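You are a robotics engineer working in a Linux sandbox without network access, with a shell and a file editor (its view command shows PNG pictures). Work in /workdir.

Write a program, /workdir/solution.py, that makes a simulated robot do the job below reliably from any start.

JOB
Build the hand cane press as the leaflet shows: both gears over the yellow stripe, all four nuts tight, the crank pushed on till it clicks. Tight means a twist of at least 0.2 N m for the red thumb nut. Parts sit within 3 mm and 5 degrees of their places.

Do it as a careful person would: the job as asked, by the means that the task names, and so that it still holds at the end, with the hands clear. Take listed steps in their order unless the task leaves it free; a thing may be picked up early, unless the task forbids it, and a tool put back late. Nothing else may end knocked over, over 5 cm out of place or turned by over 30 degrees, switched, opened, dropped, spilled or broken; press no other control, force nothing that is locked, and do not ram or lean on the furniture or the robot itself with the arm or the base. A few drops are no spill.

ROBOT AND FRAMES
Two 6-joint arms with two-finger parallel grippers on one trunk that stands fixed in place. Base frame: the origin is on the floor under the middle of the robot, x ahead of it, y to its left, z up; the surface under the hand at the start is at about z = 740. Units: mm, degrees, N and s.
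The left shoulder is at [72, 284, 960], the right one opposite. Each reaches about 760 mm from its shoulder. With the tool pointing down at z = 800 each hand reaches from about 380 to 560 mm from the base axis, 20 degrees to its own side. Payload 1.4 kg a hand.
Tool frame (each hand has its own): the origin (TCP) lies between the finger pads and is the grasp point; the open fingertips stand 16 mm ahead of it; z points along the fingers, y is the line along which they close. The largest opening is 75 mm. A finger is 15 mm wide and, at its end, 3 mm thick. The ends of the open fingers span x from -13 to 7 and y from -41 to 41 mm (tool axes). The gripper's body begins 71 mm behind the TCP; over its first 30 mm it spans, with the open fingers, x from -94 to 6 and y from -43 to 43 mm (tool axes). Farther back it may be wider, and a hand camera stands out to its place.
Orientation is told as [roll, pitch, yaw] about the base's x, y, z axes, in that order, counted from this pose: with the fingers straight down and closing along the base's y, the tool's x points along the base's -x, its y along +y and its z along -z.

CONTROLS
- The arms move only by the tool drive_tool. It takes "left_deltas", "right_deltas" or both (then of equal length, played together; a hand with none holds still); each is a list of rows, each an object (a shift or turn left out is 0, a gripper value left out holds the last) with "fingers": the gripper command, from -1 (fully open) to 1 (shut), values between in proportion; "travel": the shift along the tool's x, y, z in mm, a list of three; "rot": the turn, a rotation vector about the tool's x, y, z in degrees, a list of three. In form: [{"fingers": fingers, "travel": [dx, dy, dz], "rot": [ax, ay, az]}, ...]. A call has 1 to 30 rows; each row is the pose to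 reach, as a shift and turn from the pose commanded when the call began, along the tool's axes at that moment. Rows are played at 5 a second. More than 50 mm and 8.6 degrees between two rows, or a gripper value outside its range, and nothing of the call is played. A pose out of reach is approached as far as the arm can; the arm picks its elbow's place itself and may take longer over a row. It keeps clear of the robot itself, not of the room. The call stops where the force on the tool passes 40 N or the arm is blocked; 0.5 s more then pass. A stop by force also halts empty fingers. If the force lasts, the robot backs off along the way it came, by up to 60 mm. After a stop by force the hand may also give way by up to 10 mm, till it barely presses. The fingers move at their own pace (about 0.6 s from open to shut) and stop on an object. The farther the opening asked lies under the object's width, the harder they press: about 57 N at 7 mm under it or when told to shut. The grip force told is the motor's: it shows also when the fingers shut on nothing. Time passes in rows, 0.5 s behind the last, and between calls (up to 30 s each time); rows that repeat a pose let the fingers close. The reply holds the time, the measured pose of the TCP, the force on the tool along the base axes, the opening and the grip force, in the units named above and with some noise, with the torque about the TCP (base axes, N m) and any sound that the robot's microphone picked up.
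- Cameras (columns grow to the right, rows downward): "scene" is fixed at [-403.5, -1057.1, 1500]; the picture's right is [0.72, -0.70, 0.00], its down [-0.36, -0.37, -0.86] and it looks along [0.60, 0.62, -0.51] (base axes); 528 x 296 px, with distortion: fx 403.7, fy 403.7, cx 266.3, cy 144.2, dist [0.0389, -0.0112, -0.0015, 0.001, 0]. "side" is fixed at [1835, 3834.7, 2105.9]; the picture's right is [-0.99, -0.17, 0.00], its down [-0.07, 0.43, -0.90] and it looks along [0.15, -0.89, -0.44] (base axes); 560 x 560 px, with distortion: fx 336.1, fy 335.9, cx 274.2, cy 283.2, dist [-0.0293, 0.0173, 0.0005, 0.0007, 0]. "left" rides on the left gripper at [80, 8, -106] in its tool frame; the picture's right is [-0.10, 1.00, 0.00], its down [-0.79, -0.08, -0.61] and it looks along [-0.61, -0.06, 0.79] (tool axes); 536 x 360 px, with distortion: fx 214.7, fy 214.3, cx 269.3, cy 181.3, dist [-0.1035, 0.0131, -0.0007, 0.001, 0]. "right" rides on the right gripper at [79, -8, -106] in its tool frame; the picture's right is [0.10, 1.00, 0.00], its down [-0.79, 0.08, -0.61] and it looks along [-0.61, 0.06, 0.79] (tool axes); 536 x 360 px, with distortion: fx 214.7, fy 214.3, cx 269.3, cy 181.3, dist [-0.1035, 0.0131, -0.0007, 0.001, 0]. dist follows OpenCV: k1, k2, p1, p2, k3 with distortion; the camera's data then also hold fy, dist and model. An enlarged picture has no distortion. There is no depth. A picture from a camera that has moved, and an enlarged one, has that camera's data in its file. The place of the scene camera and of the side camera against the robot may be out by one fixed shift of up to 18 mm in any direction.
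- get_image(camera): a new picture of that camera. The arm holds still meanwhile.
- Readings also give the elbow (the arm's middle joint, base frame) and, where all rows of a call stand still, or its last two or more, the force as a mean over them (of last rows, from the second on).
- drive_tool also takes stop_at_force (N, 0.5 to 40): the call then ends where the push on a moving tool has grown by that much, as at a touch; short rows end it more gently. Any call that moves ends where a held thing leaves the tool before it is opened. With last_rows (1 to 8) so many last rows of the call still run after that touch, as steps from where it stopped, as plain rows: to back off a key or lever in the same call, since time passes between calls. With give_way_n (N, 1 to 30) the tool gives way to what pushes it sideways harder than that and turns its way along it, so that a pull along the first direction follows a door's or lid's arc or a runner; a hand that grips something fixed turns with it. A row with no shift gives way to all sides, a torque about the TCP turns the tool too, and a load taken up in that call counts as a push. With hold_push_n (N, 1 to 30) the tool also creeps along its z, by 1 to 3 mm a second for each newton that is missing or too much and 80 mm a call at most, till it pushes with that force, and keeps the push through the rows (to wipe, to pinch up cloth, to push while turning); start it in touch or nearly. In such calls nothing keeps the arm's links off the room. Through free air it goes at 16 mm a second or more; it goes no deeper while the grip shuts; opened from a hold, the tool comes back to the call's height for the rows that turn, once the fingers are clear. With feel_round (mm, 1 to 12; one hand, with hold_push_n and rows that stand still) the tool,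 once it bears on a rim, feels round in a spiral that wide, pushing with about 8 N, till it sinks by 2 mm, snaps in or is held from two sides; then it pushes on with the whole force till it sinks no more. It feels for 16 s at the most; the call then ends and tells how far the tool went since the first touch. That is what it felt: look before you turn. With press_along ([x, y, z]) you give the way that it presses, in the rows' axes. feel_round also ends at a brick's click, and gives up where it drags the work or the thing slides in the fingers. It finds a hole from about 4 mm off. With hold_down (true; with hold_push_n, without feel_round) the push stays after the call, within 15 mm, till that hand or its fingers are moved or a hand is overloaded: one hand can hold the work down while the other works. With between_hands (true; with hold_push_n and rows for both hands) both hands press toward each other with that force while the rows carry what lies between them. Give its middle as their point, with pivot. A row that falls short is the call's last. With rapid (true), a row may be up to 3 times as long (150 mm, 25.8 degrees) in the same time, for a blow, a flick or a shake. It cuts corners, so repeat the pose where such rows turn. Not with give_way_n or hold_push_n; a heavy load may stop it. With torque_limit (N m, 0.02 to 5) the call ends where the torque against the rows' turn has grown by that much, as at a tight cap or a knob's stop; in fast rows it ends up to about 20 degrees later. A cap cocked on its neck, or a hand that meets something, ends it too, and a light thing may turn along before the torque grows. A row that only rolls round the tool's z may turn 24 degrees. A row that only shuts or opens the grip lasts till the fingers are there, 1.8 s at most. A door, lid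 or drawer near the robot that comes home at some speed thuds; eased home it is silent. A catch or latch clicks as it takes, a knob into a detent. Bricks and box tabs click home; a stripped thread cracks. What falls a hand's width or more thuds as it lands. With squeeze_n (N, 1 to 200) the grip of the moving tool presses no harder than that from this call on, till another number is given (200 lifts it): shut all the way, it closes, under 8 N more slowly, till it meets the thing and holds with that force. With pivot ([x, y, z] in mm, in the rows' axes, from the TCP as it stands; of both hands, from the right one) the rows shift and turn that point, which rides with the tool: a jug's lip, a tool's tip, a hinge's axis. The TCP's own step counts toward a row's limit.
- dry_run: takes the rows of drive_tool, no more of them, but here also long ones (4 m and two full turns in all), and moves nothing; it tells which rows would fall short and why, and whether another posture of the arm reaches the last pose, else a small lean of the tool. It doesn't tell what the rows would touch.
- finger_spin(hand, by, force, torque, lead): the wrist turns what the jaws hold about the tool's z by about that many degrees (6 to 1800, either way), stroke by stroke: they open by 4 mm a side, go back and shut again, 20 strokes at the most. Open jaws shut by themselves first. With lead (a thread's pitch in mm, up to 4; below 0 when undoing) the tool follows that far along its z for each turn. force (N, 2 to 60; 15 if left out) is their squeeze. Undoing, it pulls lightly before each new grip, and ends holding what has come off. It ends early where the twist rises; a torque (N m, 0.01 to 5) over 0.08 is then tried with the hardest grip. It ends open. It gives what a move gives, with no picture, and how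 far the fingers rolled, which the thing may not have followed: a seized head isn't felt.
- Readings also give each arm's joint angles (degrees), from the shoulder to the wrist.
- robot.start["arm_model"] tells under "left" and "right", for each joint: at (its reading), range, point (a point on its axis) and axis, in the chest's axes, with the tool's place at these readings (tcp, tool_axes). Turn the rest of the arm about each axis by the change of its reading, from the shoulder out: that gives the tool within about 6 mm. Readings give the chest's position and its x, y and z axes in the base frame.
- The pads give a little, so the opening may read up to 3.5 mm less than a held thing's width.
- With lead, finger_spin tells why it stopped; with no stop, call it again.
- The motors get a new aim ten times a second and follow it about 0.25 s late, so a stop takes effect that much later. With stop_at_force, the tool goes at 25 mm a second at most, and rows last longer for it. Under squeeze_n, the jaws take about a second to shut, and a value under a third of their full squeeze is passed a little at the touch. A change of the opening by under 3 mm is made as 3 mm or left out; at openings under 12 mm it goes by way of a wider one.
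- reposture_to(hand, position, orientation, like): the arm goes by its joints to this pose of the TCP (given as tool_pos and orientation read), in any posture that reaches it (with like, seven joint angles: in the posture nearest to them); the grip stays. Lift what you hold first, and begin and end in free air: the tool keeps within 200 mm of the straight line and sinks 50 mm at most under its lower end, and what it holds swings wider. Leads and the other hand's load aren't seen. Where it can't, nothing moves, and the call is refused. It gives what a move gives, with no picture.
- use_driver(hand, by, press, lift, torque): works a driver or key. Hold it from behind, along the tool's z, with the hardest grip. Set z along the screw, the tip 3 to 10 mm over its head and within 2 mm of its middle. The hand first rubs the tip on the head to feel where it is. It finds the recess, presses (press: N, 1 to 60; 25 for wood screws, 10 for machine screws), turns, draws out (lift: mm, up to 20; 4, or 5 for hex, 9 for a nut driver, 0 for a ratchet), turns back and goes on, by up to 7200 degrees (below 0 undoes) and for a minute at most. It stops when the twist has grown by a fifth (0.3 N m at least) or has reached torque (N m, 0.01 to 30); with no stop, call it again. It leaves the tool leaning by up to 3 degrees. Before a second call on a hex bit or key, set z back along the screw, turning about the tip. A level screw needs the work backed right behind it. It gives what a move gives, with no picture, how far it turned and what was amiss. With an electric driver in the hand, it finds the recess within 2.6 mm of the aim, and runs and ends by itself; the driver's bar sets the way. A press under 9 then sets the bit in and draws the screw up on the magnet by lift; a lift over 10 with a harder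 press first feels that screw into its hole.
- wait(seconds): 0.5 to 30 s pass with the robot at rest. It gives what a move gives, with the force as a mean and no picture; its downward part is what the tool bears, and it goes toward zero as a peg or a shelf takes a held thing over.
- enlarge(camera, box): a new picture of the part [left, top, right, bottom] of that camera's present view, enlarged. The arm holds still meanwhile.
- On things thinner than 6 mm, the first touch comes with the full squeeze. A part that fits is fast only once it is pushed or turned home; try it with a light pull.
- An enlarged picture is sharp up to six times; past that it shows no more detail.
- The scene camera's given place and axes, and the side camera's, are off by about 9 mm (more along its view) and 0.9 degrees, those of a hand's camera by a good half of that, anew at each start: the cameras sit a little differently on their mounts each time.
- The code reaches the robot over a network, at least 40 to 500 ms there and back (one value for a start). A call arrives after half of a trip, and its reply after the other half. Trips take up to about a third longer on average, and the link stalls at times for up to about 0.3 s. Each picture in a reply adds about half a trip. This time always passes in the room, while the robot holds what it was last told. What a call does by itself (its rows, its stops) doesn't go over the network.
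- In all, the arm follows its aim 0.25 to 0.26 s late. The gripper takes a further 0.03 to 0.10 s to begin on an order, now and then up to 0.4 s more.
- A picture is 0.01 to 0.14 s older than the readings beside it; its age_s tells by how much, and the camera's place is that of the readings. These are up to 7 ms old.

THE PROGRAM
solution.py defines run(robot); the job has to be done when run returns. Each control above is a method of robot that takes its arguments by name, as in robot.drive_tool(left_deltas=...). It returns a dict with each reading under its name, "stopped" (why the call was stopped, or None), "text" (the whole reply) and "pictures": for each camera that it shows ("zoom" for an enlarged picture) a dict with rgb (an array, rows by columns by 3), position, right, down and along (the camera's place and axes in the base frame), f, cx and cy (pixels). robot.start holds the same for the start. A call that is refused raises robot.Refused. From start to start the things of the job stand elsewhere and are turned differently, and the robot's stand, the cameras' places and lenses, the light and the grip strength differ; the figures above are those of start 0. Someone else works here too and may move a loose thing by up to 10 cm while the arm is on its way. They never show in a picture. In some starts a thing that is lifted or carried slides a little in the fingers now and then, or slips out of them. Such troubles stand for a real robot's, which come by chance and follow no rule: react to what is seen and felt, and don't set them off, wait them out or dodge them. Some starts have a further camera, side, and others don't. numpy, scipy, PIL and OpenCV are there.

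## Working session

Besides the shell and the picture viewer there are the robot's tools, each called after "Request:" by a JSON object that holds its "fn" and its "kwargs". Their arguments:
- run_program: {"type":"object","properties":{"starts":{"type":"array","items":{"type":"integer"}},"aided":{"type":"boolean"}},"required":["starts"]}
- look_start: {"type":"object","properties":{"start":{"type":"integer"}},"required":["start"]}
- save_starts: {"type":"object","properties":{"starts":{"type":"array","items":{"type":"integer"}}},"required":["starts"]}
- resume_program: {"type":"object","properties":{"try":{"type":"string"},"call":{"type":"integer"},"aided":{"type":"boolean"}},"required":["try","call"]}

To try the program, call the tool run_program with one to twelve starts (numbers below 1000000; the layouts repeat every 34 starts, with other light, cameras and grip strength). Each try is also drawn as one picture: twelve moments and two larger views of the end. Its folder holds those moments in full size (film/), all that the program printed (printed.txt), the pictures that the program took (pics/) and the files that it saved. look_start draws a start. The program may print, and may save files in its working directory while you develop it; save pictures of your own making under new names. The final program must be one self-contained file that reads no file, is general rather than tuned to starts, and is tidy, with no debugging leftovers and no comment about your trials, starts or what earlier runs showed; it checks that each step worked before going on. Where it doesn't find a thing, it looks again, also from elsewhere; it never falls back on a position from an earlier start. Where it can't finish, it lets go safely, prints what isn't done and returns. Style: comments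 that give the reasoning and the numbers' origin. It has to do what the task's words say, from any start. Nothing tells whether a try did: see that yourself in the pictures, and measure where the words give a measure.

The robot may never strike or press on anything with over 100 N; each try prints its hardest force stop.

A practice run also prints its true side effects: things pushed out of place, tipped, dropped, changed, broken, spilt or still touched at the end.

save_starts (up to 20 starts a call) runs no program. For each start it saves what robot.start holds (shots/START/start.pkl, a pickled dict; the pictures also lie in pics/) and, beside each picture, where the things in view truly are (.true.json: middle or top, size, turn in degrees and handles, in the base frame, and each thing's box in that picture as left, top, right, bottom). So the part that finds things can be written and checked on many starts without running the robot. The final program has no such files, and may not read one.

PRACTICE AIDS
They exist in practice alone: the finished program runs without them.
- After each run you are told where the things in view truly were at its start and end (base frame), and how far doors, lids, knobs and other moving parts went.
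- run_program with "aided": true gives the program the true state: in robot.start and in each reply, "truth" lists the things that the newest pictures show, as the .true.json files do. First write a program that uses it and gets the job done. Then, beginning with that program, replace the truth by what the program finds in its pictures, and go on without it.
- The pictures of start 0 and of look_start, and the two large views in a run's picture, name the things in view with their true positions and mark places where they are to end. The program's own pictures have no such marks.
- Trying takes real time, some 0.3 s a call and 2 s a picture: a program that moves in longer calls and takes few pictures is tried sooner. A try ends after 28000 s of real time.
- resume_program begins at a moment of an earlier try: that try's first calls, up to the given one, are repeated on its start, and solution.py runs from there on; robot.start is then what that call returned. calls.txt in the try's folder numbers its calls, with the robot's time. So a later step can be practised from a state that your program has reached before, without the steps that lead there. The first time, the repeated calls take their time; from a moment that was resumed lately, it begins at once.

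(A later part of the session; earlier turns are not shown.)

```bash
cd /workdir && cat src/00_head.py src/10_geom.py src/30_kin.py src/60_hand.py
```

```text
import contextlib
import itertools

import cv2
import numpy as np
from scipy.optimize import least_squares
from scipy.spatial import ConvexHull
from scipy.spatial.transform import Rotation

cv2.setNumThreads(1)

# ----------------------------------------------------------------------------
# Rigid motions: 4 x 4 matrices, in mm and degrees
# ----------------------------------------------------------------------------
UP = np.array([0.0, 0.0, 1.0])


def pose(place=(0, 0, 0), axes=None):
    T = np.eye(4)
    T[:3, 3] = place
    if axes is not None:
        T[:3, :3] = axes
    return T


def rot(axis, degrees):
    """Turn matrix about 'x', 'y' or 'z'; an array of angles gives a stack of them."""
    a = np.radians(degrees)
    k = 'xyz'.index(axis)
    i, j = (k + 1) % 3, (k + 2) % 3
    R = np.zeros(np.shape(a) + (3, 3))
    R[..., k, k] = 1
    R[..., i, i] = R[..., j, j] = np.cos(a)
    R[..., j, i] = np.sin(a)
    R[..., i, j] = -np.sin(a)
    return R


def turn(axis, degrees):
    T = np.tile(np.eye(4), np.shape(degrees) + (1, 1))
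    T[..., :3, :3] = rot(axis, degrees)
    return T


def shift(x=0.0, y=0.0, z=0.0):
    return pose((x, y, z))


def from_rotvec(w):
    return cv2.Rodrigues(np.radians(np.asarray(w, float)))[0]


def rotvec(R):
    return Rotation.from_matrix(R).as_rotvec(degrees=True)


def inv(T):
    R = T[:3, :3].T
    return pose(-R @ T[:3, 3], R)


def apply(T, points):
    return np.asarray(points) @ T[:3, :3].T + T[:3, 3]


def norm(v):
    return np.sqrt(np.einsum('...i,...i', v, v))


def unit(v):
    return v / np.maximum(norm(v), 1e-9)[..., None]


def nudge(T, step):
    """T shifted by step[:3] and turned about its own origin by step[3:], both in outer axes."""
    return pose(T[:3, 3] + step[:3], from_rotvec(step[3:]) @ T[:3, :3])


def gap(A, B):
    """The step that nudges A on to B."""
    return np.r_[B[:3, 3] - A[:3, 3], rotvec(B[:3, :3] @ A[:3, :3].T)]


def line(A, B, mm, degrees):
    """Poses from after A up to B, at most mm and degrees apart."""
    step = gap(A, B)
    n = int(max(1, np.ceil(norm(step[:3]) / mm), np.ceil(norm(step[3:]) / degrees)))
    return [nudge(A, step * k / n) for k in range(1, n + 1)]


def angle(a, b):
    return np.degrees(np.arccos(np.clip(np.sum(unit(a) * unit(b), axis=-1), -1, 1)))


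def least_turn(a, b):
    """The smallest turn that takes direction a to direction b."""
    return from_rotvec(unit(np.cross(a, b)) * angle(a, b))


# ----------------------------------------------------------------------------
# Arm kinematics. Lengths and ranges are those of robot.start['arm_model'].
# Joints: shoulder yaw, shoulder pitch, elbow, wrist pitch, wrist yaw, roll.
# ----------------------------------------------------------------------------
SIDES = {'left': 1, 'right': -1}
SHOULDER_Z = 960.0
UPPER_ARM, FOREARM, FOREARM_BEND = 264.0, np.hypot(245, 60), np.arctan2(60, 245)
WRIST, HAND, TCP_OFF_AXIS = 74.0, 166.3, 44.1
TOOL_AXES = np.array([[0, 0, 1.0], [0, 1, 0], [-1, 0, 0]])
TOOL_DOWN = np.diag([-1.0, 1, -1])
# The elbow is straight at 14 degrees; swung in by over 80 degrees, an arm meets the other one.
LOWEST = np.array([-80.0, -60, 20, -88, -88, -118])
HIGHEST = np.array([80.0, 110, 168, 88, 88, 118])


def shoulder(side):
    return np.array([60.0, 300.0 * side, SHOULDER_Z])


def wrist_point(q):
    """Reach and height of the wrist's pitch joint, from the shoulder's pitch joint."""
    a = np.radians(q[..., 1])
    b = a + np.radians(q[..., 2]) - FOREARM_BEND
    return UPPER_ARM * np.sin(a) + FOREARM * np.sin(b), UPPER_ARM * np.cos(a) + FOREARM * np.cos(b)


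def two_links(reach, height):
    """Shoulder pitch and elbow for a wrist point; out of reach the arm is straight."""
    cosine = (reach ** 2 + height ** 2 - UPPER_ARM ** 2 - FOREARM ** 2) / (2 * UPPER_ARM * FOREARM)
    e = np.arccos(np.clip(cosine, -1, 1))
    a = np.arctan2(reach, height) - np.arctan2(FOREARM * np.sin(e), UPPER_ARM + FOREARM * np.cos(e))
    return np.degrees(a), np.degrees(e + FOREARM_BEND)


def forward(side, q):
    """Tool pose for joint angles; takes stacks too."""
    q = np.asarray(q, float)
    pitch = q[..., 1] + q[..., 2] + q[..., 3] - 90
    reach, height = wrist_point(q)
    reach, height = reach + 20 + WRIST * np.cos(np.radians(pitch)), height - WRIST * np.sin(np.radians(pitch))
    yaw = rot('z', q[..., 0])
    R = yaw @ rot('y', pitch) @ rot('z', -q[..., 4]) @ rot('x', q[..., 5]) @ TOOL_AXES
    T = np.zeros(q.shape[:-1] + (4, 4))
    T[..., :3, :3], T[..., 3, 3] = R, 1
    T[..., :3, 3] = (shoulder(side) + yaw[..., 0] * reach[..., None] + UP * height[..., None]
                     + HAND * R[..., 2] + TCP_OFF_AXIS * R[..., 0])
    return T


def joints(side, T):
    """Joint angles for a tool pose; takes stacks too. See Hand.slack for whether they can be had."""
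    R = T[..., :3, :3]
    w = T[..., :3, 3] - HAND * R[..., 2] - TCP_OFF_AXIS * R[..., 0] - shoulder(side)
    yaw = np.degrees(np.arctan2(w[..., 1], w[..., 0]))
    R = rot('z', -yaw) @ R
    swing = -np.degrees(np.arcsin(np.clip(R[..., 1, 2], -1, 1)))
    pitch = np.arctan2(-R[..., 2, 2], R[..., 0, 2])
    a, e = two_links(norm(w[..., :2]) - 20 - WRIST * np.cos(pitch), w[..., 2] + WRIST * np.sin(pitch))
    pitch = np.degrees(pitch)
    M = rot('z', swing) @ rot('y', -pitch) @ R @ TOOL_AXES.T
    return np.stack([yaw, a, e, pitch - a - e + 90, swing, np.degrees(np.arctan2(M[..., 2, 1], M[..., 1, 1]))], -1)


def sag(q):
    """How far the arm's weight bends the three pitch joints beyond their readings, in degrees.

    Each bends in step with the levers of what hangs on it; the rates come from sightings of a fixed thing.
    """
    elbow, wrist = UPPER_ARM * np.sin(np.radians(q[..., 1])), wrist_point(q)[0]
    pitch = np.radians(q[..., 1] + q[..., 2] + q[..., 3] - 90)
    hand = (WRIST + 56 * np.cos(np.radians(q[..., 4]))) * np.cos(pitch)
    bend = np.zeros_like(q)
    bend[..., 1], bend[..., 2] = (elbow + 2 * wrist + hand) / 1800, (2 * (wrist - elbow) + hand) / 1400
    bend[..., 3] = hand / 280
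    return bend


def levers(side, q, point):
    """How many mm a point (tool axes) moves along x, y and z for each degree of each joint: 6 rows."""
    T = forward(side, q + np.vstack([np.zeros(6), 0.1 * np.eye(6)]))
    places = T[:, :3, :3] @ point + T[:, :3, 3]
    return (places[1:] - places[0]) / 0.1


def raised(q, height):
    """The posture with the wrist at least this high above the shoulder, drawn in if it must be."""
    reach, now = wrist_point(q)
    if height <= now:
        return q
    out = q.copy()
    out[1:3] = two_links(min(reach, np.sqrt(495 ** 2 - height ** 2)), height)
    out[3] = np.clip(q[1:4].sum() - out[1:3].sum(), -80, 80)
    return out


# ----------------------------------------------------------------------------
# One arm with its gripper and camera. All poses here are true ones, as far as
# they are known; the motors' readings differ from them by self.error(q).
# ----------------------------------------------------------------------------
WIDEST = 75.0
# How far each joint's aim has to lead before friction lets it move, in degrees (from the readings).
DEADBAND = np.array([0.3, 0.8, 0.65, 0.6, 0.55, 0.55])
# Shaking the aim to and fro, less each row, leaves the joints in the middle of their dead bands.
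# The signs make the joints' effects on the tool partly cancel.
SHAKE = DEADBAND * (1, 1, -1, -1, 1, 1)
FADING = (2.5, -2.2, 1.9, -1.6, 1.3, -1.0, 0.7, 0.0)
GIVE = np.degrees(1 / np.array([80, 80, 80, 10, 10, 10.0]))      # degrees that a joint yields for each N m
FINGER_SHAPES = [Shape([p * (1, s, 1) for p in finger_pieces(0)], pitch=30) for s in (1, -1)]
BODY_SHAPE = Shape([box((-94, 8), (-45, 45), (-101, -65))], pitch=30)


class Mishap(Exception):
    """A try has gone wrong, but another may work."""


class Hand:
    def __init__(self, robot, name):
        self.robot, self.name, self.side, self.reply = robot, name, SIDES[name], robot.start
        self.optics = robot.start['pictures'][name]
        self.told_mount = inv(self.read_pose()) @ camera_pose(self.optics)
        self.mount = self.told_mount        # the camera in tool axes
        self.gains = np.ones(3)             # the camera's colour correction
        self.offsets = np.zeros(6)          # true joint angles less read ones
        self.bias = np.zeros(6)             # what the aims must lead by at rest, beyond the load's share
        self.weight = 0.0                   # of the load, in N
        self.push = np.zeros(3)             # the force that the load is to press with, in N
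        self.command = self.read_pose()
        self.read_q = joints(self.side, self.command)
        self.stopped, self.clicked = None, False
        self.part, self.held = None, None   # what it carries, and that part's pose in tool axes
        self.width = 0.0                    # the opening when it took that part
        self.slipped_at = None              # where it was when a part last slipped
        self.retreat = []                   # tool poses that lead out of the press, the last one first

    # -- state ---------------------------------------------------------------
    def reading(self, key):
        return np.array(self.reply[f'{self.name}_{key}'], float)

    def read_pose(self):
        axes = Rotation.from_euler('xyz', self.reading('orientation'), degrees=True).as_matrix()
        return pose(self.reading('tool_pos'), axes @ TOOL_DOWN)

    def error(self, q):
        return self.offsets + sag(q)

    def slack(self, tools):
        """Degrees to the nearest joint limit at each tool pose. The elbow swings fast near full reach: it counts a third."""
        q = joints(self.side, tools)
        q -= self.error(q)
        return np.minimum((q - LOWEST) / (1, 1, 3, 1, 1, 1), HIGHEST - q).min(-1)

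    @property
    def q(self):
        return self.read_q + self.error(self.read_q)

    def droop(self, q):
        """How far the motors' aim has to lie beyond posture q to bear the load and to push there.

        The joints are soft, so this pushes straight where an aim beyond the work would bend the wrist.
        """
        force = self.weight * UP + self.push
        if not force.any():
            return self.bias
        point = 14 * UP if self.part is None else self.held[:3, 3]      # the fingertips, or the load's middle
        return self.bias + GIVE * np.degrees(levers(self.side, q, point) @ force / 1000)

    @property
    def tool(self):
        return forward(self.side, self.q)

    @property
    def opening(self):
        return float(self.reading('opening'))

    def take(self, reply, command):
        self.reply, self.stopped = reply, reply['stopped']
        self.clicked |= 'click' in reply['text']
        self.read_q = joints(self.side, self.read_pose())
        self.command = self.read_pose() if self.stopped else command
        if 'out of reach' in reply['text'] and not self.stopped:
            self.resync()
            self.stopped = 'out of reach'

    # -- motion --------------------------------------------------------------
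    def aim_for(self, q):
        """What the motors are told for a true posture."""
        return np.clip(q - self.error(q) + self.droop(q), LOWEST + (-20, -20, -4, 0.5, 0.5, 0.5), HIGHEST + (20, 5, 5, -0.5, -0.5, -0.5))

    def rows(self, aims, opening=None):
        """drive_tool rows for a list of joint aims, and the command that they end at."""
        poses = forward(self.side, np.array([self.aim_for(q) for q in aims]))
        rows = [{'travel': D[:3, 3].tolist(), 'rot': rotvec(D[:3, :3]).tolist()} for D in inv(self.command) @ poses]
        if opening is not None:
            for row in rows:
                row['fingers'] = float(np.clip(1 - 2 * opening / WIDEST, -1, 1))
        return rows, poses[-1]

    def spaced(self, aims, rapid=False):
        """The aims with more put in between where a row would be too long for drive_tool."""
        last, longer = joints(self.side, self.command), 3 if rapid else 1
        last, out = last + self.error(last) - self.droop(last), []
        for q in aims:
            for n in itertools.count(1):
                steps = np.linspace(last, q, n + 1)
                T = forward(self.side, np.array([self.aim_for(s) for s in steps]))
                if norm(np.diff(T[:, :3, 3], axis=0)).max() < 46 * longer and max(
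                        norm(rotvec(a[:3, :3].T @ b[:3, :3])) for a, b in zip(T, T[1:])) < 7.9 * longer:
                    break
            out += list(steps[1:])
            last = q
        return out

    def play(self, aims, opening=None, **options):
        """Plays joint aims, one a row. False if the robot stopped on the way."""
        aims = self.spaced(aims, options.get('rapid'))
        for i in range(0, len(aims), 30):
            rows, command = self.rows(aims[i:i + 30], opening)
            self.take(self.robot.drive_tool(**{self.name + '_deltas': rows}, **options), command)
            if self.part and (self.opening < self.width - 2.5 or 'left the tool' in str(self.stopped)):
                self.slipped_at, self.width = self.tool[:3, 3], self.opening
                raise Mishap(f'the {self.part.kind.name} slipped')
            if self.stopped:
                return False
        return True

    def led(self, path):
        """Aims for a path of joint angles: each joint that has to move is led by its dead band."""
        aims, stuck = [], self.q
        for q in path:
            moves = np.abs(q - stuck) > 0.12
            aims.append(q + DEADBAND * np.sign(q - stuck) * moves)
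            stuck = np.where(moves, q, stuck)
        return aims

    def straight(self, start, end, mm=25, degrees=5):
        return joints(self.side, np.array(line(start, end, mm, degrees)))

    def glide(self, T, mm=25, opening=None, **options):
        return self.play(self.led(self.straight(self.tool, T, mm)), opening, **options)

    def back_out(self):
        """Leaves the press the way it came. False if it is held back."""
        corners, self.retreat, self.push = [self.tool] + self.retreat[::-1], [], np.zeros(3)
        if len(corners) > 1:
            self.play(self.led(np.vstack([self.straight(a, b, 8) for a, b in zip(corners, corners[1:])])))
        return norm(gap(self.tool, corners[-1])[:3]) < 18

    def settle(self, T, within=1.0, tries=3, fading=FADING):
        """Brings the tool to rest at T by the readings, as near as friction allows. Returns the distance left."""
        q = joints(self.side, T)
        for _ in range(tries):
            if norm(gap(self.tool, T)[:3]) < within or not self.play([q + k * SHAKE for k in fading]):
                break
            self.bias = np.clip(self.bias + 0.4 * (q - self.q), -1, 1)
        return norm(gap(self.tool, T)[:3])

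    def rattle(self, T, push, shakes=(1.5, -1.5, 1.5, -1.5, 0)):
        """Aims at T, pushes (N) and shakes: the joints don't stick, and what it holds finds a hole 2 mm off."""
        self.push = push
        self.play([joints(self.side, T) + k * SHAKE for k in shakes])
        self.push = np.zeros(3)

    def relax(self):
        """Aims where the arm stands, so that it no longer pushes or carries anything."""
        self.push, self.weight = np.zeros(3), 0.0
        self.play([self.q] * 2)

    @staticmethod
    def squared(held, planned):
        """A part's pose in the hand once the pads have centred it and turned it square to them."""
        R = least_turn(held[:3, :3] @ planned[1, :3], Y_AXIS) @ held[:3, :3]
        pinched = inv(planned)[:3, 3]
        return pose(apply(held, pinched) * (1, 0, 1) - R @ pinched, R)

    def touches(self, shape, held):
        """Whether both pads would bear on a part that lay so in the hand."""
        pads = [box((-12, -6, 0, 6), [side * self.opening / 2], (-6, 0, 5, 10, 15)) for side in (1, -1)]
        return all(shape.distance(apply(inv(held), pad)).min() < 2.5 for pad in pads)

    def grip(self, opening, squeeze=200):
        """Moves the fingers alone; such a row lasts till they are there. A squeeze of 200 N is no limit."""
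        row = {'fingers': float(np.clip(1 - 2 * opening / WIDEST, -1, 1))}
        self.take(self.robot.drive_tool(**{self.name + '_deltas': [row]}, squeeze_n=squeeze), self.command)

    def resync(self):
        """Gives the arm an absolute aim where it stands, so that the command is known again."""
        T = self.read_pose()
        angles = Rotation.from_matrix(T[:3, :3] @ TOOL_DOWN).as_euler('xyz', degrees=True)
        self.command = T
        with contextlib.suppress(self.robot.Refused):
            self.take(self.robot.reposture_to(hand=self.name, position=T[:3, 3].tolist(), orientation=angles.tolist()), T)

    # -- sight ---------------------------------------------------------------
    def screens(self, tool, grown=1.0):
        half = self.opening / 2
        return [(FINGER_SHAPES[0], tool @ shift(y=half), grown), (FINGER_SHAPES[1], tool @ shift(y=-half), grown),
                (BODY_SHAPE, tool, 3.0)]

    def look(self, points=None, margin=15):
        """An enlarged picture round the points with so many mm to spare, or of the whole view."""
        size = np.array(self.optics['rgb'].shape[1::-1])
        low, high = np.zeros(2), size
        if points is not None:
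            X = apply(inv(self.tool @ self.mount), np.atleast_2d(points))
            depth = np.maximum(X[:, 2:], 40)
            x = np.clip(np.vstack([(X[:, :2] + s * margin) / depth for s in (-1, 1)]), -1.5, 1.5)
            r2, (k1, k2) = np.sum(x * x, axis=1, keepdims=True), self.optics['dist'][:2]
            u = x * (1 + k1 * r2 + k2 * r2 ** 2) * self.optics['f'] + (self.optics['cx'], self.optics['cy'])
            low, high = np.clip(u.min(0), 0, size), np.clip(u.max(0), 0, size)
            half = np.maximum((high - low) / 2, (45, 30))      # six times enlarged is the most that is sharp
            middle = np.clip((low + high) / 2, half, size - half)
            low, high = middle - half, middle + half
        data = self.robot.enlarge(camera=self.name, box=[int(round(v)) for v in (*low, *high)])['pictures']['zoom']
        # The picture's own camera pose is fresher than the last reply's readings.
        self.read_q = joints(self.side, camera_pose(data) @ inv(self.told_mount))
        tool = self.tool
        return Picture(data, tool @ self.mount, self.screens(tool), self.gains)

    def find_mount(self):
        """Learns where the camera truly sits on the hand from where it sees the fingers."""
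        fingers = Shape(mirrored(finger_pieces(self.opening), 'y'))
        tool = self.tool
        picture = self.look(apply(tool, fingers.corners[fingers.corners[:, 2] > -50]), 8)
        picture.screens = [(BODY_SHAPE, tool, 3.0)]
        # The mounts are off by some 5 mm and half a degree.
        T, score, _ = fit(picture, fingers, tool, springs(4, 0.5), (24, 16, 10, 6, 4), 'dark', most=600)
        self.mount = inv(T) @ picture.camera
        return score


def drive_both(hands, aims, openings=(None, None), **options):
    """Plays a list of aims for each hand together; the shorter list waits at its end."""
    aims = [hand.spaced(a) for hand, a in zip(hands, aims)]
    count = max(len(a) for a in aims)
    aims = [a + a[-1:] * (count - len(a)) for a in aims]
    for i in range(0, count, 30):
        calls = [hand.rows(a[i:i + 30], o) for hand, a, o in zip(hands, aims, openings)]
        reply = hands[0].robot.drive_tool(**{h.name + '_deltas': rows for h, (rows, _) in zip(hands, calls)}, **options)
        for hand, (_, command) in zip(hands, calls):
            hand.take(reply, command)
        if any(hand.stopped for hand in hands):
            return False
    return True
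```

```bash
cd /workdir && cat src/90_bench.py src/92_handle.py
```

```text
# ----------------------------------------------------------------------------
# Getting about, and getting to know the bench
# ----------------------------------------------------------------------------
class Unfinished(Exception):
    """A step could not be done."""


def folded(side, yaw):
    """A posture with the hand drawn in, high above the table; yaw counts outward."""
    return np.array([yaw * side, -8, 92, 78, 0, 0.0])


def seek_frame(picture, point):
    """The best (pose, score) for the press frame, turned any way, along the line of sight to a point."""
    poses = np.array([pose(picture.eye + k * (point - picture.eye) - 50 * UP, rot('z', a))
                      for a in range(-180, 180, 6) for k in np.geomspace(0.75, 1.33, 9)])
    fits = [fit(picture, FRAME, T, springs(30, 6), (24, 16, 10, 6), 'green', most=200)
            for T in guesses(picture, FRAME, 'green', poses, 0.5, 10, 0.04)]
    T = max(fits, key=lambda found: found[1])[0]
    return max([fit(picture, FRAME, T @ twin, springs(30, 6), (10, 6, 4), 'green')[:2] for twin in HALF_TURN],
               key=lambda found: found[1])


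class Bench:
    """Both hands, and what they have seen."""
    FRAME_MET = 0.55      # share of the frame's edges that a true fit meets

    def __init__(self, robot):
        self.robot, self.hands = robot, {side: Hand(robot, name) for name, side in SIDES.items()}
        self.world = World(self.hands)
        self.stands, self.sightings = [], []      # where the frame has stood; (hand, readings, stand, frame in the camera)

    # -- getting about -------------------------------------------------------
    def travel(self, hand, q, opening=None):
        """To posture q, over the lowest arch that is clear; the other hand gets out of the way first."""
        other = self.hands[-hand.side]
        if np.abs(other.q - folded(other.side, 20)).max() > 6:
            self.arch(other, folded(other.side, 20))
        return self.arch(hand, q, opening) or self.arch(hand, q, opening)

    def arch(self, hand, q, opening=None):
        start, world, best = hand.q, self.world, (-np.inf, None)
        level = max(wrist_point(start)[1], wrist_point(q)[1])
        load = None if hand.part is None else apply(hand.held, hand.part.kind.shape.skin[::4])
        for height in [-np.inf, level] + [h for h in (130, 180, 230, 280, 330, 380) if h > level + 20]:
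            corners = [start, raised(start, height), raised((start + q) / 2, height), raised(q, height), q]
            path = np.vstack([np.linspace(a, b, int(np.abs(b - a).max() / 2.5) + 2)[1:] for a, b in zip(corners, corners[1:])])
            tools = forward(hand.side, path)
            if world.ground is None:
                spare = min(height - 200, 0)      # with the wrist this high the hand clears the press
            else:
                # The arm trails its aim and cuts corners, so away from the ends it needs more room.
                way = np.cumsum(norm(np.diff(np.vstack([hand.tool[:3, 3], tools[:, :3, 3]]), axis=0)))
                wanted = np.minimum(0.25 * np.minimum(way, way[-1] - way) - 3, 22)
                spare = (world.clearance(hand.side, tools, max(hand.opening, opening or 0), world.solids(hand.part), load, 16)
                         - wanted).min()
            if spare > best[0] + 1:
                best = (spare, corners[1:])
            if spare >= 0:
                break
        corners = [c for c, last in zip(best[1], [start] + best[1]) if np.abs(c - last).max() > 0.1] or [q]
        return hand.play(corners[:-1] + [q + DEADBAND * np.sign(q - ([start] + corners)[-2])], opening)

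    def viewpoint(self, hand, point, distance, heading, dip, roll=0, off=16):
        """The posture nearest to looking at a point from so far along this heading and dip, or None.

        The point then shows off degrees from the tool's z, where the fingers don't hide it.
        """
        a, e, d = [v.ravel() for v in np.meshgrid(np.arange(-100, 101, 10), np.arange(15, 86, 5),
                                                  distance * np.array([0.8, 1, 1.2, 1.45, 1.75]))]
        aim = rot('z', a) @ rot('y', e)
        tools = np.tile(np.eye(4), (len(a), 1, 1))
        tools[:, :3, :3] = aim @ rot('x', roll) @ rot('y', off - 90) @ TOOL_DOWN
        tools[:, :3, 3] = point - d[:, None] * aim[..., 0] - tools[:, :3, :3] @ hand.mount[:3, 3]
        q = joints(hand.side, tools)
        ends = np.array([(0, 45, 16), (0, -45, 16), *box((0, -94), (-65, 65), [-58]), (95, 0, -106), (-44, 0, -200)])
        ends = ends @ tools[:, :3, :3].transpose(0, 2, 1) + tools[:, None, :3, 3]
        local, bench = apply(inv(self.world.press), ends), apply(inv(self.stands[0]), ends)
        over_press = (np.abs(local[..., 0]) < 170) & (np.abs(local[..., 1]) < 150)
        # High over the loose parts and higher over the press; short of the leaflet, the trunk and the other arm.
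        free = ((ends[..., 2] > TABLE_Z + np.where(over_press, 235, 140)) & (bench[..., 1] < 40) & (ends[..., 0] > 185)).all(1)
        free &= (hand.slack(tools) > 8) & (tools[:, 1, 3] * hand.side > -120)
        cost = np.where(free, ((a - heading) / 25) ** 2 + ((e - dip) / 10) ** 2 + (np.log(d / distance) / 0.15) ** 2, np.inf)
        return q[cost.argmin()] if free.any() else None

    # -- the frame as a gauge for the arms -------------------------------------
    def sight_frame(self, hand, picture, T, score):
        """Notes a sighting; then fits the arms' joint offsets and the frame's stands to all sightings."""
        if score < self.FRAME_MET:
            return False
        if not self.stands:
            self.stands.append(T)
        self.sightings.append((hand.side, hand.read_q, len(self.stands) - 1, inv(picture.camera) @ T))

        def unpack(p):
            return {1: p[:6], -1: p[6:12]}, [pose((x, y, TABLE_Z), rot('z', a)) for x, y, a in p[12:].reshape(-1, 3)]

        def misfit(p):
            offsets, stands = unpack(p)
            # A sighting is good to about 1.5 mm and 0.3 degrees; the offsets are some 2 degrees.
            return np.concatenate([gap(stands[k], forward(side, q + offsets[side] + sag(q)) @ self.hands[side].mount @ C)
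                                   / np.repeat((1.5, 0.3), 3) for side, q, k, C in self.sightings] + [p[:12] / 2])

        start = np.concatenate([self.hands[1].offsets, self.hands[-1].offsets] +
                               [(*S[:2, 3], np.degrees(np.arctan2(S[1, 0], S[0, 0]))) for S in self.stands])
        offsets, self.stands = unpack(least_squares(misfit, start, loss='soft_l1', f_scale=2).x)
        for side, offset in offsets.items():
            self.hands[side].offsets = offset
        self.world.press = self.stands[-1]
        return True

    def fit_frame(self, picture, T, mm, reaches):
        """The frame's pose in a picture, expected within so many mm of T, and the share of its edges that were met."""
        screens = [(p.kind.shape, T @ p.pose, 1.0) for p in self.world.parts if p.fitted]
        return fit(picture, FRAME, T, springs(mm, mm / 5), reaches, 'green', screens, most=700)[:2]

    def view_frame(self, hand, turned, dip, roll):
        """Sights the frame from the front, turned by so many degrees toward the hand's own side."""
        press = self.world.press
        middle, front = apply(press, 70 * UP), np.degrees(np.arctan2(press[1, 1], press[0, 1]))
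        q = self.viewpoint(hand, middle, 300, front - turned * hand.side, dip, roll, 22)
        if q is None or not self.travel(hand, q, WIDEST):
            return False
        picture = hand.look(apply(press, FRAME.probes), 25)
        T = guesses(picture, FRAME, 'green', press[None], 0.4, 1, 0.04)[0]
        T, score = self.fit_frame(picture, self.fit_frame(picture, T, 30, (24, 16, 10))[0], 30, (6, 4))
        return self.sight_frame(hand, picture, T, score) or self.sight_frame(hand, picture, *seek_frame(picture, middle))

    def get_bearings(self):
        hands = list(self.hands.values())
        for hand in hands:
            hand.resync()
        drive_both(hands, [[folded(hand.side, -15)] for hand in hands], (WIDEST, WIDEST))
        for hand in hands:
            hand.find_mount()
        for yaw, hand in itertools.product((-15, -40, 10), hands):
            if self.stands:
                break
            self.travel(hand, folded(hand.side, yaw))
            picture = hand.look()
            stats, middles = cv2.connectedComponentsWithStats((picture.colour('green') > 0.5).astype(np.uint8))[2:]
            points = picture.on_level(middles[1:], TABLE_Z + 50)
            areas = stats[1:, 4] * (norm(points[:, :2]) < 950) * (points[:, 0] > 150)      # within the arms' reach
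            for k in np.argsort(-areas)[:2]:
                if areas[k] > 100 and not self.stands:
                    close = hand.look(points[k], 160)
                    self.sight_frame(hand, close, *seek_frame(close, points[k]))
        if not self.stands:
            raise Unfinished('the press frame was not found')
        for hand in hands[::-1]:
            # Views that differ in every joint, so that each offset shows.
            seen = [self.view_frame(hand, *view) for view in ((0, 30, 0), (20, 50, 60), (35, 55, -60), (70, 35, 0), (20, 65, 0))]
            if not any(seen):
                raise Unfinished(f'the {hand.name} camera could not make out the press frame')

    # -- the loose parts -------------------------------------------------------
    def overview(self, hand, point, turned=0, distance=310, margin=160):
        """A picture of the table round a point, or None if the hand can't get a view of it."""
        toward = point - shoulder(hand.side)
        q = self.viewpoint(hand, point, distance, np.degrees(np.arctan2(toward[1], toward[0])) + turned, 65, 0, 14)
        return hand.look(point, margin) if q is not None and self.travel(hand, q, WIDEST) else None

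    def balance(self, hand, picture):
        """Sets a camera's gains by the table top in front of the frame."""
        points = apply(self.stands[0], box(range(-60, 61, 10), range(-200, -94, 10), [0]))
        points = points[picture.shows(points)]
        if len(points) > 20:
            shade = np.median(sample(picture.rgb, picture.project(points)[0][None])[0], axis=0)
            # A saturated channel tells nothing; green is the last to get there but blue.
            hand.gains[:] = TABLE_RGB / shade if shade.max() < 240 else TABLE_RGB[1] / shade[1]

    def tour(self, turned=0, distance=310):
        pictures = []
        for side, hand in self.hands.items():
            for x, y in ((50, -170), (200, -160), (360, -160), (360, 10), (200, 10)):
                picture = self.overview(hand, apply(self.stands[0], (-side * x, y, BOARD)), turned * side, distance)
                if picture is not None:
                    pictures.append(picture)
                    if x < 100 and len(self.stands) == 1:
                        self.balance(hand, picture)
        return pictures

    def note_parts(self, pictures):
        """Adds to the world the missing parts that the pictures show."""
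        world = self.world
        known = [Part(p.kind, world.press @ p.pose if p.fitted else p.pose) for p in world.parts]
        found = find_parts(pictures, world.ground, world.press, known)
        for part in found:
            part.pose = shift(z=-world.hovering(part.kind, part.pose)) @ part.pose
            if part.kind in ROLLERS:
                world.fixtures.append((CRADLES, part.pose))
        world.parts += found
        return found

    def survey(self):
        pictures = self.tour()
        self.world.ground = Ground(pictures, self.stands[0])
        self.note_parts(pictures)
        if len(self.world.parts) < sum(SOUGHT.values()):
            self.note_parts(self.tour(25, 260))


# ----------------------------------------------------------------------------
# Taking parts up and putting them down
# ----------------------------------------------------------------------------
class Handler(Bench):
    def relocate(self, picture, part, thorough):
        """Corrects a loose part's pose by a picture; False if it isn't there."""
        kind, screens = part.kind, self.world.screens(part)
        if not picture.shows(part.middle[None])[0] and not thorough:
            return False
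        # From another posture the arm's errors shift things by up to 15 mm.
        T = guesses(picture, kind.shape, kind.colour, part.pose[None], 15 / kind.shape.radius, 1, 0.06)[0]
        ray = T[:3, 3] - picture.eye
        T[:3, 3] -= ray * self.world.hovering(kind, T) / ray[2]
        stiffness = springs((10, 10, 3), 6 if kind.leans else (0.6, 0.6, 6))
        starts = [T, part.pose] + [T @ shift(x=x) for x in (-6, 6) if kind in ROLLERS]
        score, share, T = best_fit(picture, kind, starts if thorough else [T], stiffness, 4, screens)
        if thorough and score < GOOD_FIT and kind not in ROLLERS:
            other = recognise(picture, kind, picture.project(part.middle)[0], screens)[1]
            rival = (0,) if other is None else best_fit(picture, kind, [other], springs(3, 3), 2, screens)
            if rival[0] > score + 0.03 and rival[1] > 0.3:
                score, share, T = rival
        if score < FAIR_FIT + 0.06 * (not thorough) or share < 0.3:
            # Behind its neighbours it can't be checked; the fingers will tell.
            return thorough and outline_likeness(picture, kind, part.pose, screens)[1] < 0.4
        part.rise = self.world.hovering(kind, T)
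        part.pose = shift(z=-part.rise) @ T
        return True

    def inspect(self, hand, part):
        """A close look at a part and its neighbours. If the part has gone, it is struck off."""
        world = self.world
        near = [p for p in world.parts if p is not part and not p.fitted and p.kind not in ROLLERS
                and norm(p.middle - part.middle) < 45 + p.kind.shape.radius + min(part.kind.shape.radius, 30)]
        if near:
            picture = hand.look(np.vstack([apply(p.pose, p.kind.shape.probes) for p in near]), 15)
            for other in near:
                self.relocate(picture, other, False)
        if self.relocate(hand.look(apply(part.pose, part.kind.shape.probes), 24), part, True):
            return True
        world.parts.remove(part)
        self.search(part.middle)
        return False

    def search(self, point):
        """Looks for missing parts round a point, first with the hand that is nearer."""
        side = 1 if point[1] > 0 else -1
        for hand, turned in ((self.hands[side], 0), (self.hands[side], 30 * side), (self.hands[-side], 0)):
            picture = self.overview(hand, point, turned, margin=170)
            if picture is not None and self.note_parts([picture]):
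                return True
        return False

    def take(self, part, side, onward):
        """Picks a part up. onward: what each grip, on each twin, will cost later. Returns the grip and twin."""
        hand, kind, world = self.hands[side], part.kind, self.world
        later = onward.min(1) + kind.grip_costs
        for looks in range(4):
            costs, tools = world.pick_costs(side, part, later)
            costs += later[:, None]
            if looks:
                costs += (3 - np.einsum('ijkl,kl->ij', tools[..., :3, :3], hand.tool[:3, :3])) * 4      # rather stay as it is
            if costs.min() == np.inf:
                return None
            i, j = np.unravel_index(costs.argmin(), costs.shape)
            tool, step = tools[i, j], gap(hand.tool, lifted(tools[i, j], HOVER))
            if looks and norm(step[:3]) < 25 and norm(step[3:]) < 20 or looks == 3:
                break
            if not self.travel(hand, joints(side, lifted(tool, HOVER)), WIDEST):
                return world.missed.append((side, tool))
            if not self.inspect(hand, part):
                return None
        # The fingers go down halfway between the part and its neighbours.
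        openings = np.minimum(kind.widths[i] + 2 * PLAY + np.arange(0, 15, 2), WIDEST)
        clear = world.clearance(side, np.tile(tool, (len(openings), 1, 1)), openings, world.solids(part))
        opening = openings[np.minimum(clear + 1.5, (openings - kind.widths[i]) / 2).argmax()]
        tool, seen = shift(z=part.rise) @ tool, shift(z=part.rise) @ part.pose
        hand.glide(lifted(tool, HOVER), opening=opening)
        down = hand.glide(tool, 10) and hand.settle(tool, 2.5, 2) < 4
        if down:
            hand.grip(0)
        if not down or not -5 < hand.opening - kind.widths[i] < 4.5:
            hand.grip(opening)
            hand.glide(lifted(hand.tool, HOVER), 10)
            return world.missed.append((side, tool))
        j = onward[i].argmin()
        hand.part, hand.width, hand.weight, hand.slipped_at = part, hand.opening, kind.weight, part.middle
        hand.held = inv(hand.tool) @ seen @ kind.twins[costs[i].argmin()] @ inv(kind.twins[j])
        hand.held = hand.squared(hand.held, inv(kind.grips[i, j]))
        hand.glide(shift(z=HOVER) @ hand.tool, 12)
        self.check_hold(hand, mm=3)
        return i, j

    def check_hold(self, hand, press=None, mm=1.0):
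        """Looks how the part lies in the fingers, expecting it within so many mm. False if it doesn't show there."""
        kind, held = hand.part.kind, hand.held
        picture = hand.look(apply(hand.tool @ held, kind.shape.probes), 8)
        tool, screens = hand.tool, self.world.screens(hand.part, press)

        def fitted(starts, mm):
            # The pads fix it across them; along them it may slide and swing.
            stiffness = springs((mm, 0.7, mm), 2 * mm if kind is NUT else (1.5, 2 * mm, 1.5), tool[:3, :3])
            score, share, T = best_fit(picture, kind, starts, stiffness, 2 + mm, screens)
            return score * (share > 0.2 and hand.touches(kind.shape, inv(tool) @ T)), T

        score, found = fitted([tool @ held], mm)
        if score < GOOD_FIT and outline_likeness(picture, kind, tool @ held, screens)[1] > 0.3:
            swings = np.arange(-5, 6) * (4 if kind.shape.radius > 45 else 8)
            swung = np.array([tool @ shift(z=z) @ turn('y', a) @ held for a in swings for z in (0, 6, 12)])
            starts = guesses(picture, kind.shape, kind.colour, swung, 8 / kind.shape.radius, 3, 0.05)
            starts = [tool @ shift(y=-(inv(tool) @ T @ inv(held))[1, 3]) @ inv(tool) @ T for T in starts]
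            for rival, other in [fitted([T], 3) for T in starts + [tool @ shift(x=x) @ held for x in (-5, 0, 5)]]:
                if rival - 0.05 > score:
                    score, found = rival - 0.05, other
        if score > 0.45:
            if kind is NUT:      # how its ribs stand is of no account
                found[:3, :3] = least_turn(tool[:3, :3] @ held[:3, 2], found[:3, 2]) @ tool[:3, :3] @ held[:3, :3]
            hand.held = inv(tool) @ found
        return score > 0.45

    def let_go(self, hand, play=PLAY):
        hand.relax()
        hand.grip(min(hand.width + 2 + 2 * play, WIDEST))
        hand.part = None

    def put_down(self, hand, T):
        """Sets the held part on the table at pose T."""
        part = hand.part
        if not self.travel(hand, joints(hand.side, shift(z=HOVER) @ T @ inv(hand.held))):
            raise Mishap('the arm was stopped on its way')
        self.check_hold(hand)
        tool = T @ inv(hand.held)
        hand.glide(shift(z=3) @ tool, 10)
        hand.weight = 0.0
        hand.glide(shift(z=-3) @ tool)      # a little too low, so that it surely rests
        part.pose = shift(z=-self.world.hovering(part.kind, hand.tool @ hand.held)) @ hand.tool @ hand.held
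        self.let_go(hand)
        hand.glide(lifted(tool, HOVER), 12)

    def empty_hands(self):
        """After a mishap: puts down what a hand still holds, and looks for what it has lost."""
        world = self.world
        for side, hand in self.hands.items():
            if not hand.back_out() and hand.part:      # the part is stuck in the press
                hand.relax()
                hand.part.pose = hand.tool @ hand.held
                self.let_go(hand, 3)
                hand.glide(hand.tool @ shift(z=-50), 10)
            part = hand.part
            if part and (self.check_hold(hand) or hand.opening > 4):
                poses, costs = world.resting_places(part.kind, world.solids(part))
                poses, costs = np.vstack([[part.pose], *poses]), np.r_[0, costs.ravel()]      # or back where it lay
                poses = (poses[:, None] @ part.kind.twins).reshape(-1, 4, 4)
                tools = poses @ inv(hand.held)
                costs = np.repeat(costs, len(part.kind.twins)) + world.reach_costs(side, tools, TABLE_Z - 20)
                best = np.argsort(costs)[:300]
                costs = costs[best] - world.clearance(side, tools[best], hand.opening + 2 * PLAY, world.solids(part))
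                if costs.min() == np.inf:
                    raise Unfinished(f'there is nowhere to put the {part.kind.name} down')
                self.put_down(hand, poses[best[costs.argmin()]])
            elif part:
                hand.part, hand.weight = None, 0.0
                world.parts.remove(part)
                self.search(np.r_[hand.slipped_at[:2], TABLE_Z + BOARD])

    def move(self, part, ends, keep_out=(), worth=np.inf):
        """Carries a part to a spot from which it is better taken; False if there is no way to that costs less than worth."""
        starts = {side: self.world.pick_costs(side, part)[0] for side in self.hands}
        stop = self.world.stopover(part, starts, ends, keep_out)
        if stop is None or stop[0] > worth:
            return False
        _, side, T, there = stop
        if self.take(part, side, there):
            self.put_down(self.hands[side], T)
        return True

    def unblock(self, part, ends):
        """Moves away a neighbour that keeps the hands from a part. ends gives a kind's grip costs for fitting."""
        world = self.world
        near = [p for p in world.parts if p is not part and not p.fitted and p.kind not in ROLLERS
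                and norm(p.middle - part.middle) < p.kind.shape.radius + part.kind.shape.radius + 50]
        near.sort(key=lambda p: min(world.pick_costs(side, part, without=p)[0].min() for side in self.hands))
        room_for_it = (Shape([box((-60, 60), (-60, 60), (-30, 30))], pitch=40), pose(part.middle))
        return any(self.move(p, ends(p.kind), [room_for_it]) for p in near)

    # -- drawing the frame near --------------------------------------------------
    def draw_near(self, ends):
        """Slides the frame along the lane between the boards, to where both hands can reach into it."""
        world, bench = self.world, self.stands[0]
        ways = np.arange(0, 181, 5)
        middles = apply(bench, ways[:, None] * -Y_AXIS)
        way = ways[(middles[:, 0] > 427) & (world.ground.within(world.ground.table, middles) > 70)].max(initial=0)
        goal, lane = bench @ shift(y=-way), Shape([box((-108, 108), (-88 - way, 0), (0, 50))], pitch=40)
        for _ in range(10):
            blocking = [p for p in world.parts if way and not p.fitted
                        and lane.distance(apply(inv(bench) @ p.pose, p.kind.shape.corners)).min() < 0]
            if not any(self.move(p, ends(p.kind, goal), [(lane, bench), (FRAME, goal)]) for p in blocking):
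                break
        for splay in (12, 18, 15):
            if norm(gap(world.press, goal)[:3]) < 15:
                break
            self.drag(goal, splay)
            self.review_frame()

    def review_frame(self):
        """Finds out where the frame stands after it has moved."""
        self.stands.append(self.world.press)
        if not any([self.view_frame(hand, *view) for hand in self.hands.values() for view in ((20, 50, 0), (60, 45, 0))]):
            raise Unfinished('the press frame was lost from sight')

    def drag(self, goal, splay):
        """Each hand pinches a pier, the low pillar at the front of a cheek, and they draw the frame to the goal.

        The hands point inward by splay degrees, or they would be too close to each other.
        """
        world, start, hands = self.world, self.world.press, list(self.hands.values())
        grips, stands = [], np.array([start, *line(start, goal, 30, 5)])
        for hand in hands:
            across = rot('z', -hand.side * splay) @ X_AXIS
            options = np.array([T for T, _, _ in pinches((-hand.side * CHEEK_X, -60, 62), across, -UP, 15, range(20, 71, 5), [0])])
            tools = stands[:, None] @ options
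            costs = strain(hand.slack(tools)).max(0) + tightness(world.clearance(hand.side, tools[0], 42, world.solids()))
            if costs.min() == np.inf:
                return
            grips.append(options[costs.argmin()])
        arrived = []
        for hand, grip in zip(hands, grips):
            self.arch(hand, joints(hand.side, start @ grip @ shift(z=-60)), 50)
            picture = hand.look(apply(start, FRAME.probes))
            seen, score = self.fit_frame(picture, start, 6, (16, 10, 6, 4))
            arrived.append(score > 0.45 and hand.glide(seen @ grip, 12, 42) and norm(gap(hand.tool, seen @ grip)[:3]) < 5)
        if all(arrived):
            for hand in hands:
                hand.grip(0)
            self.pull(hands, goal)
        drive_both(hands, [[hand.q] * 3 for hand in hands], (44, 44))
        drive_both(hands, [hand.led(hand.straight(hand.tool, shift(z=30) @ hand.tool @ shift(z=-50), 15)) for hand in hands])

    def pull(self, hands, goal):
        aim = self.world.press
        grips = [inv(aim) @ hand.tool for hand in hands]
        pinched, leads = np.array([grip[:3, 3] for grip in grips]), np.zeros((2, 3))
        for _ in range(int(norm(gap(aim, goal)[:3]) / 12) + 10):
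            # The arms give some 25 mm before the frame slides, so each aim leads by what its hand has lagged.
            # Across the lane they share one lead, so that they don't work against each other.
            lags = apply(inv(aim), [hand.tool[:3, 3] for hand in hands]) - pinched
            lags[:, 0], lags[:, 2] = lags[:, 0].mean(), 0
            if np.allclose(aim, goal) and norm(lags).max() < 4 or norm(leads).max() > 55:
                break
            leads, aim = leads - 0.6 * lags, line(aim, goal, 12, 2)[0]
            if not drive_both(hands, [[joints(hand.side, aim @ shift(*lead) @ grip)] for hand, grip, lead in zip(hands, grips, leads)]):
                break
        # The arms must stop pulling before the fingers open, or they would spring away.
        drive_both(hands, [[hand.q] * 2 for hand in hands])
        tools = np.array([hand.tool[:3, 3] for hand in hands])
        across, before = tools[1] - tools[0], pinched[1] - pinched[0]
        R = rot('z', np.degrees(np.arctan2(across[1], across[0]) - np.arctan2(before[1], before[0])))
        self.world.press = pose(np.r_[(tools.mean(0) - R @ pinched.mean(0))[:2], TABLE_Z], R)
```

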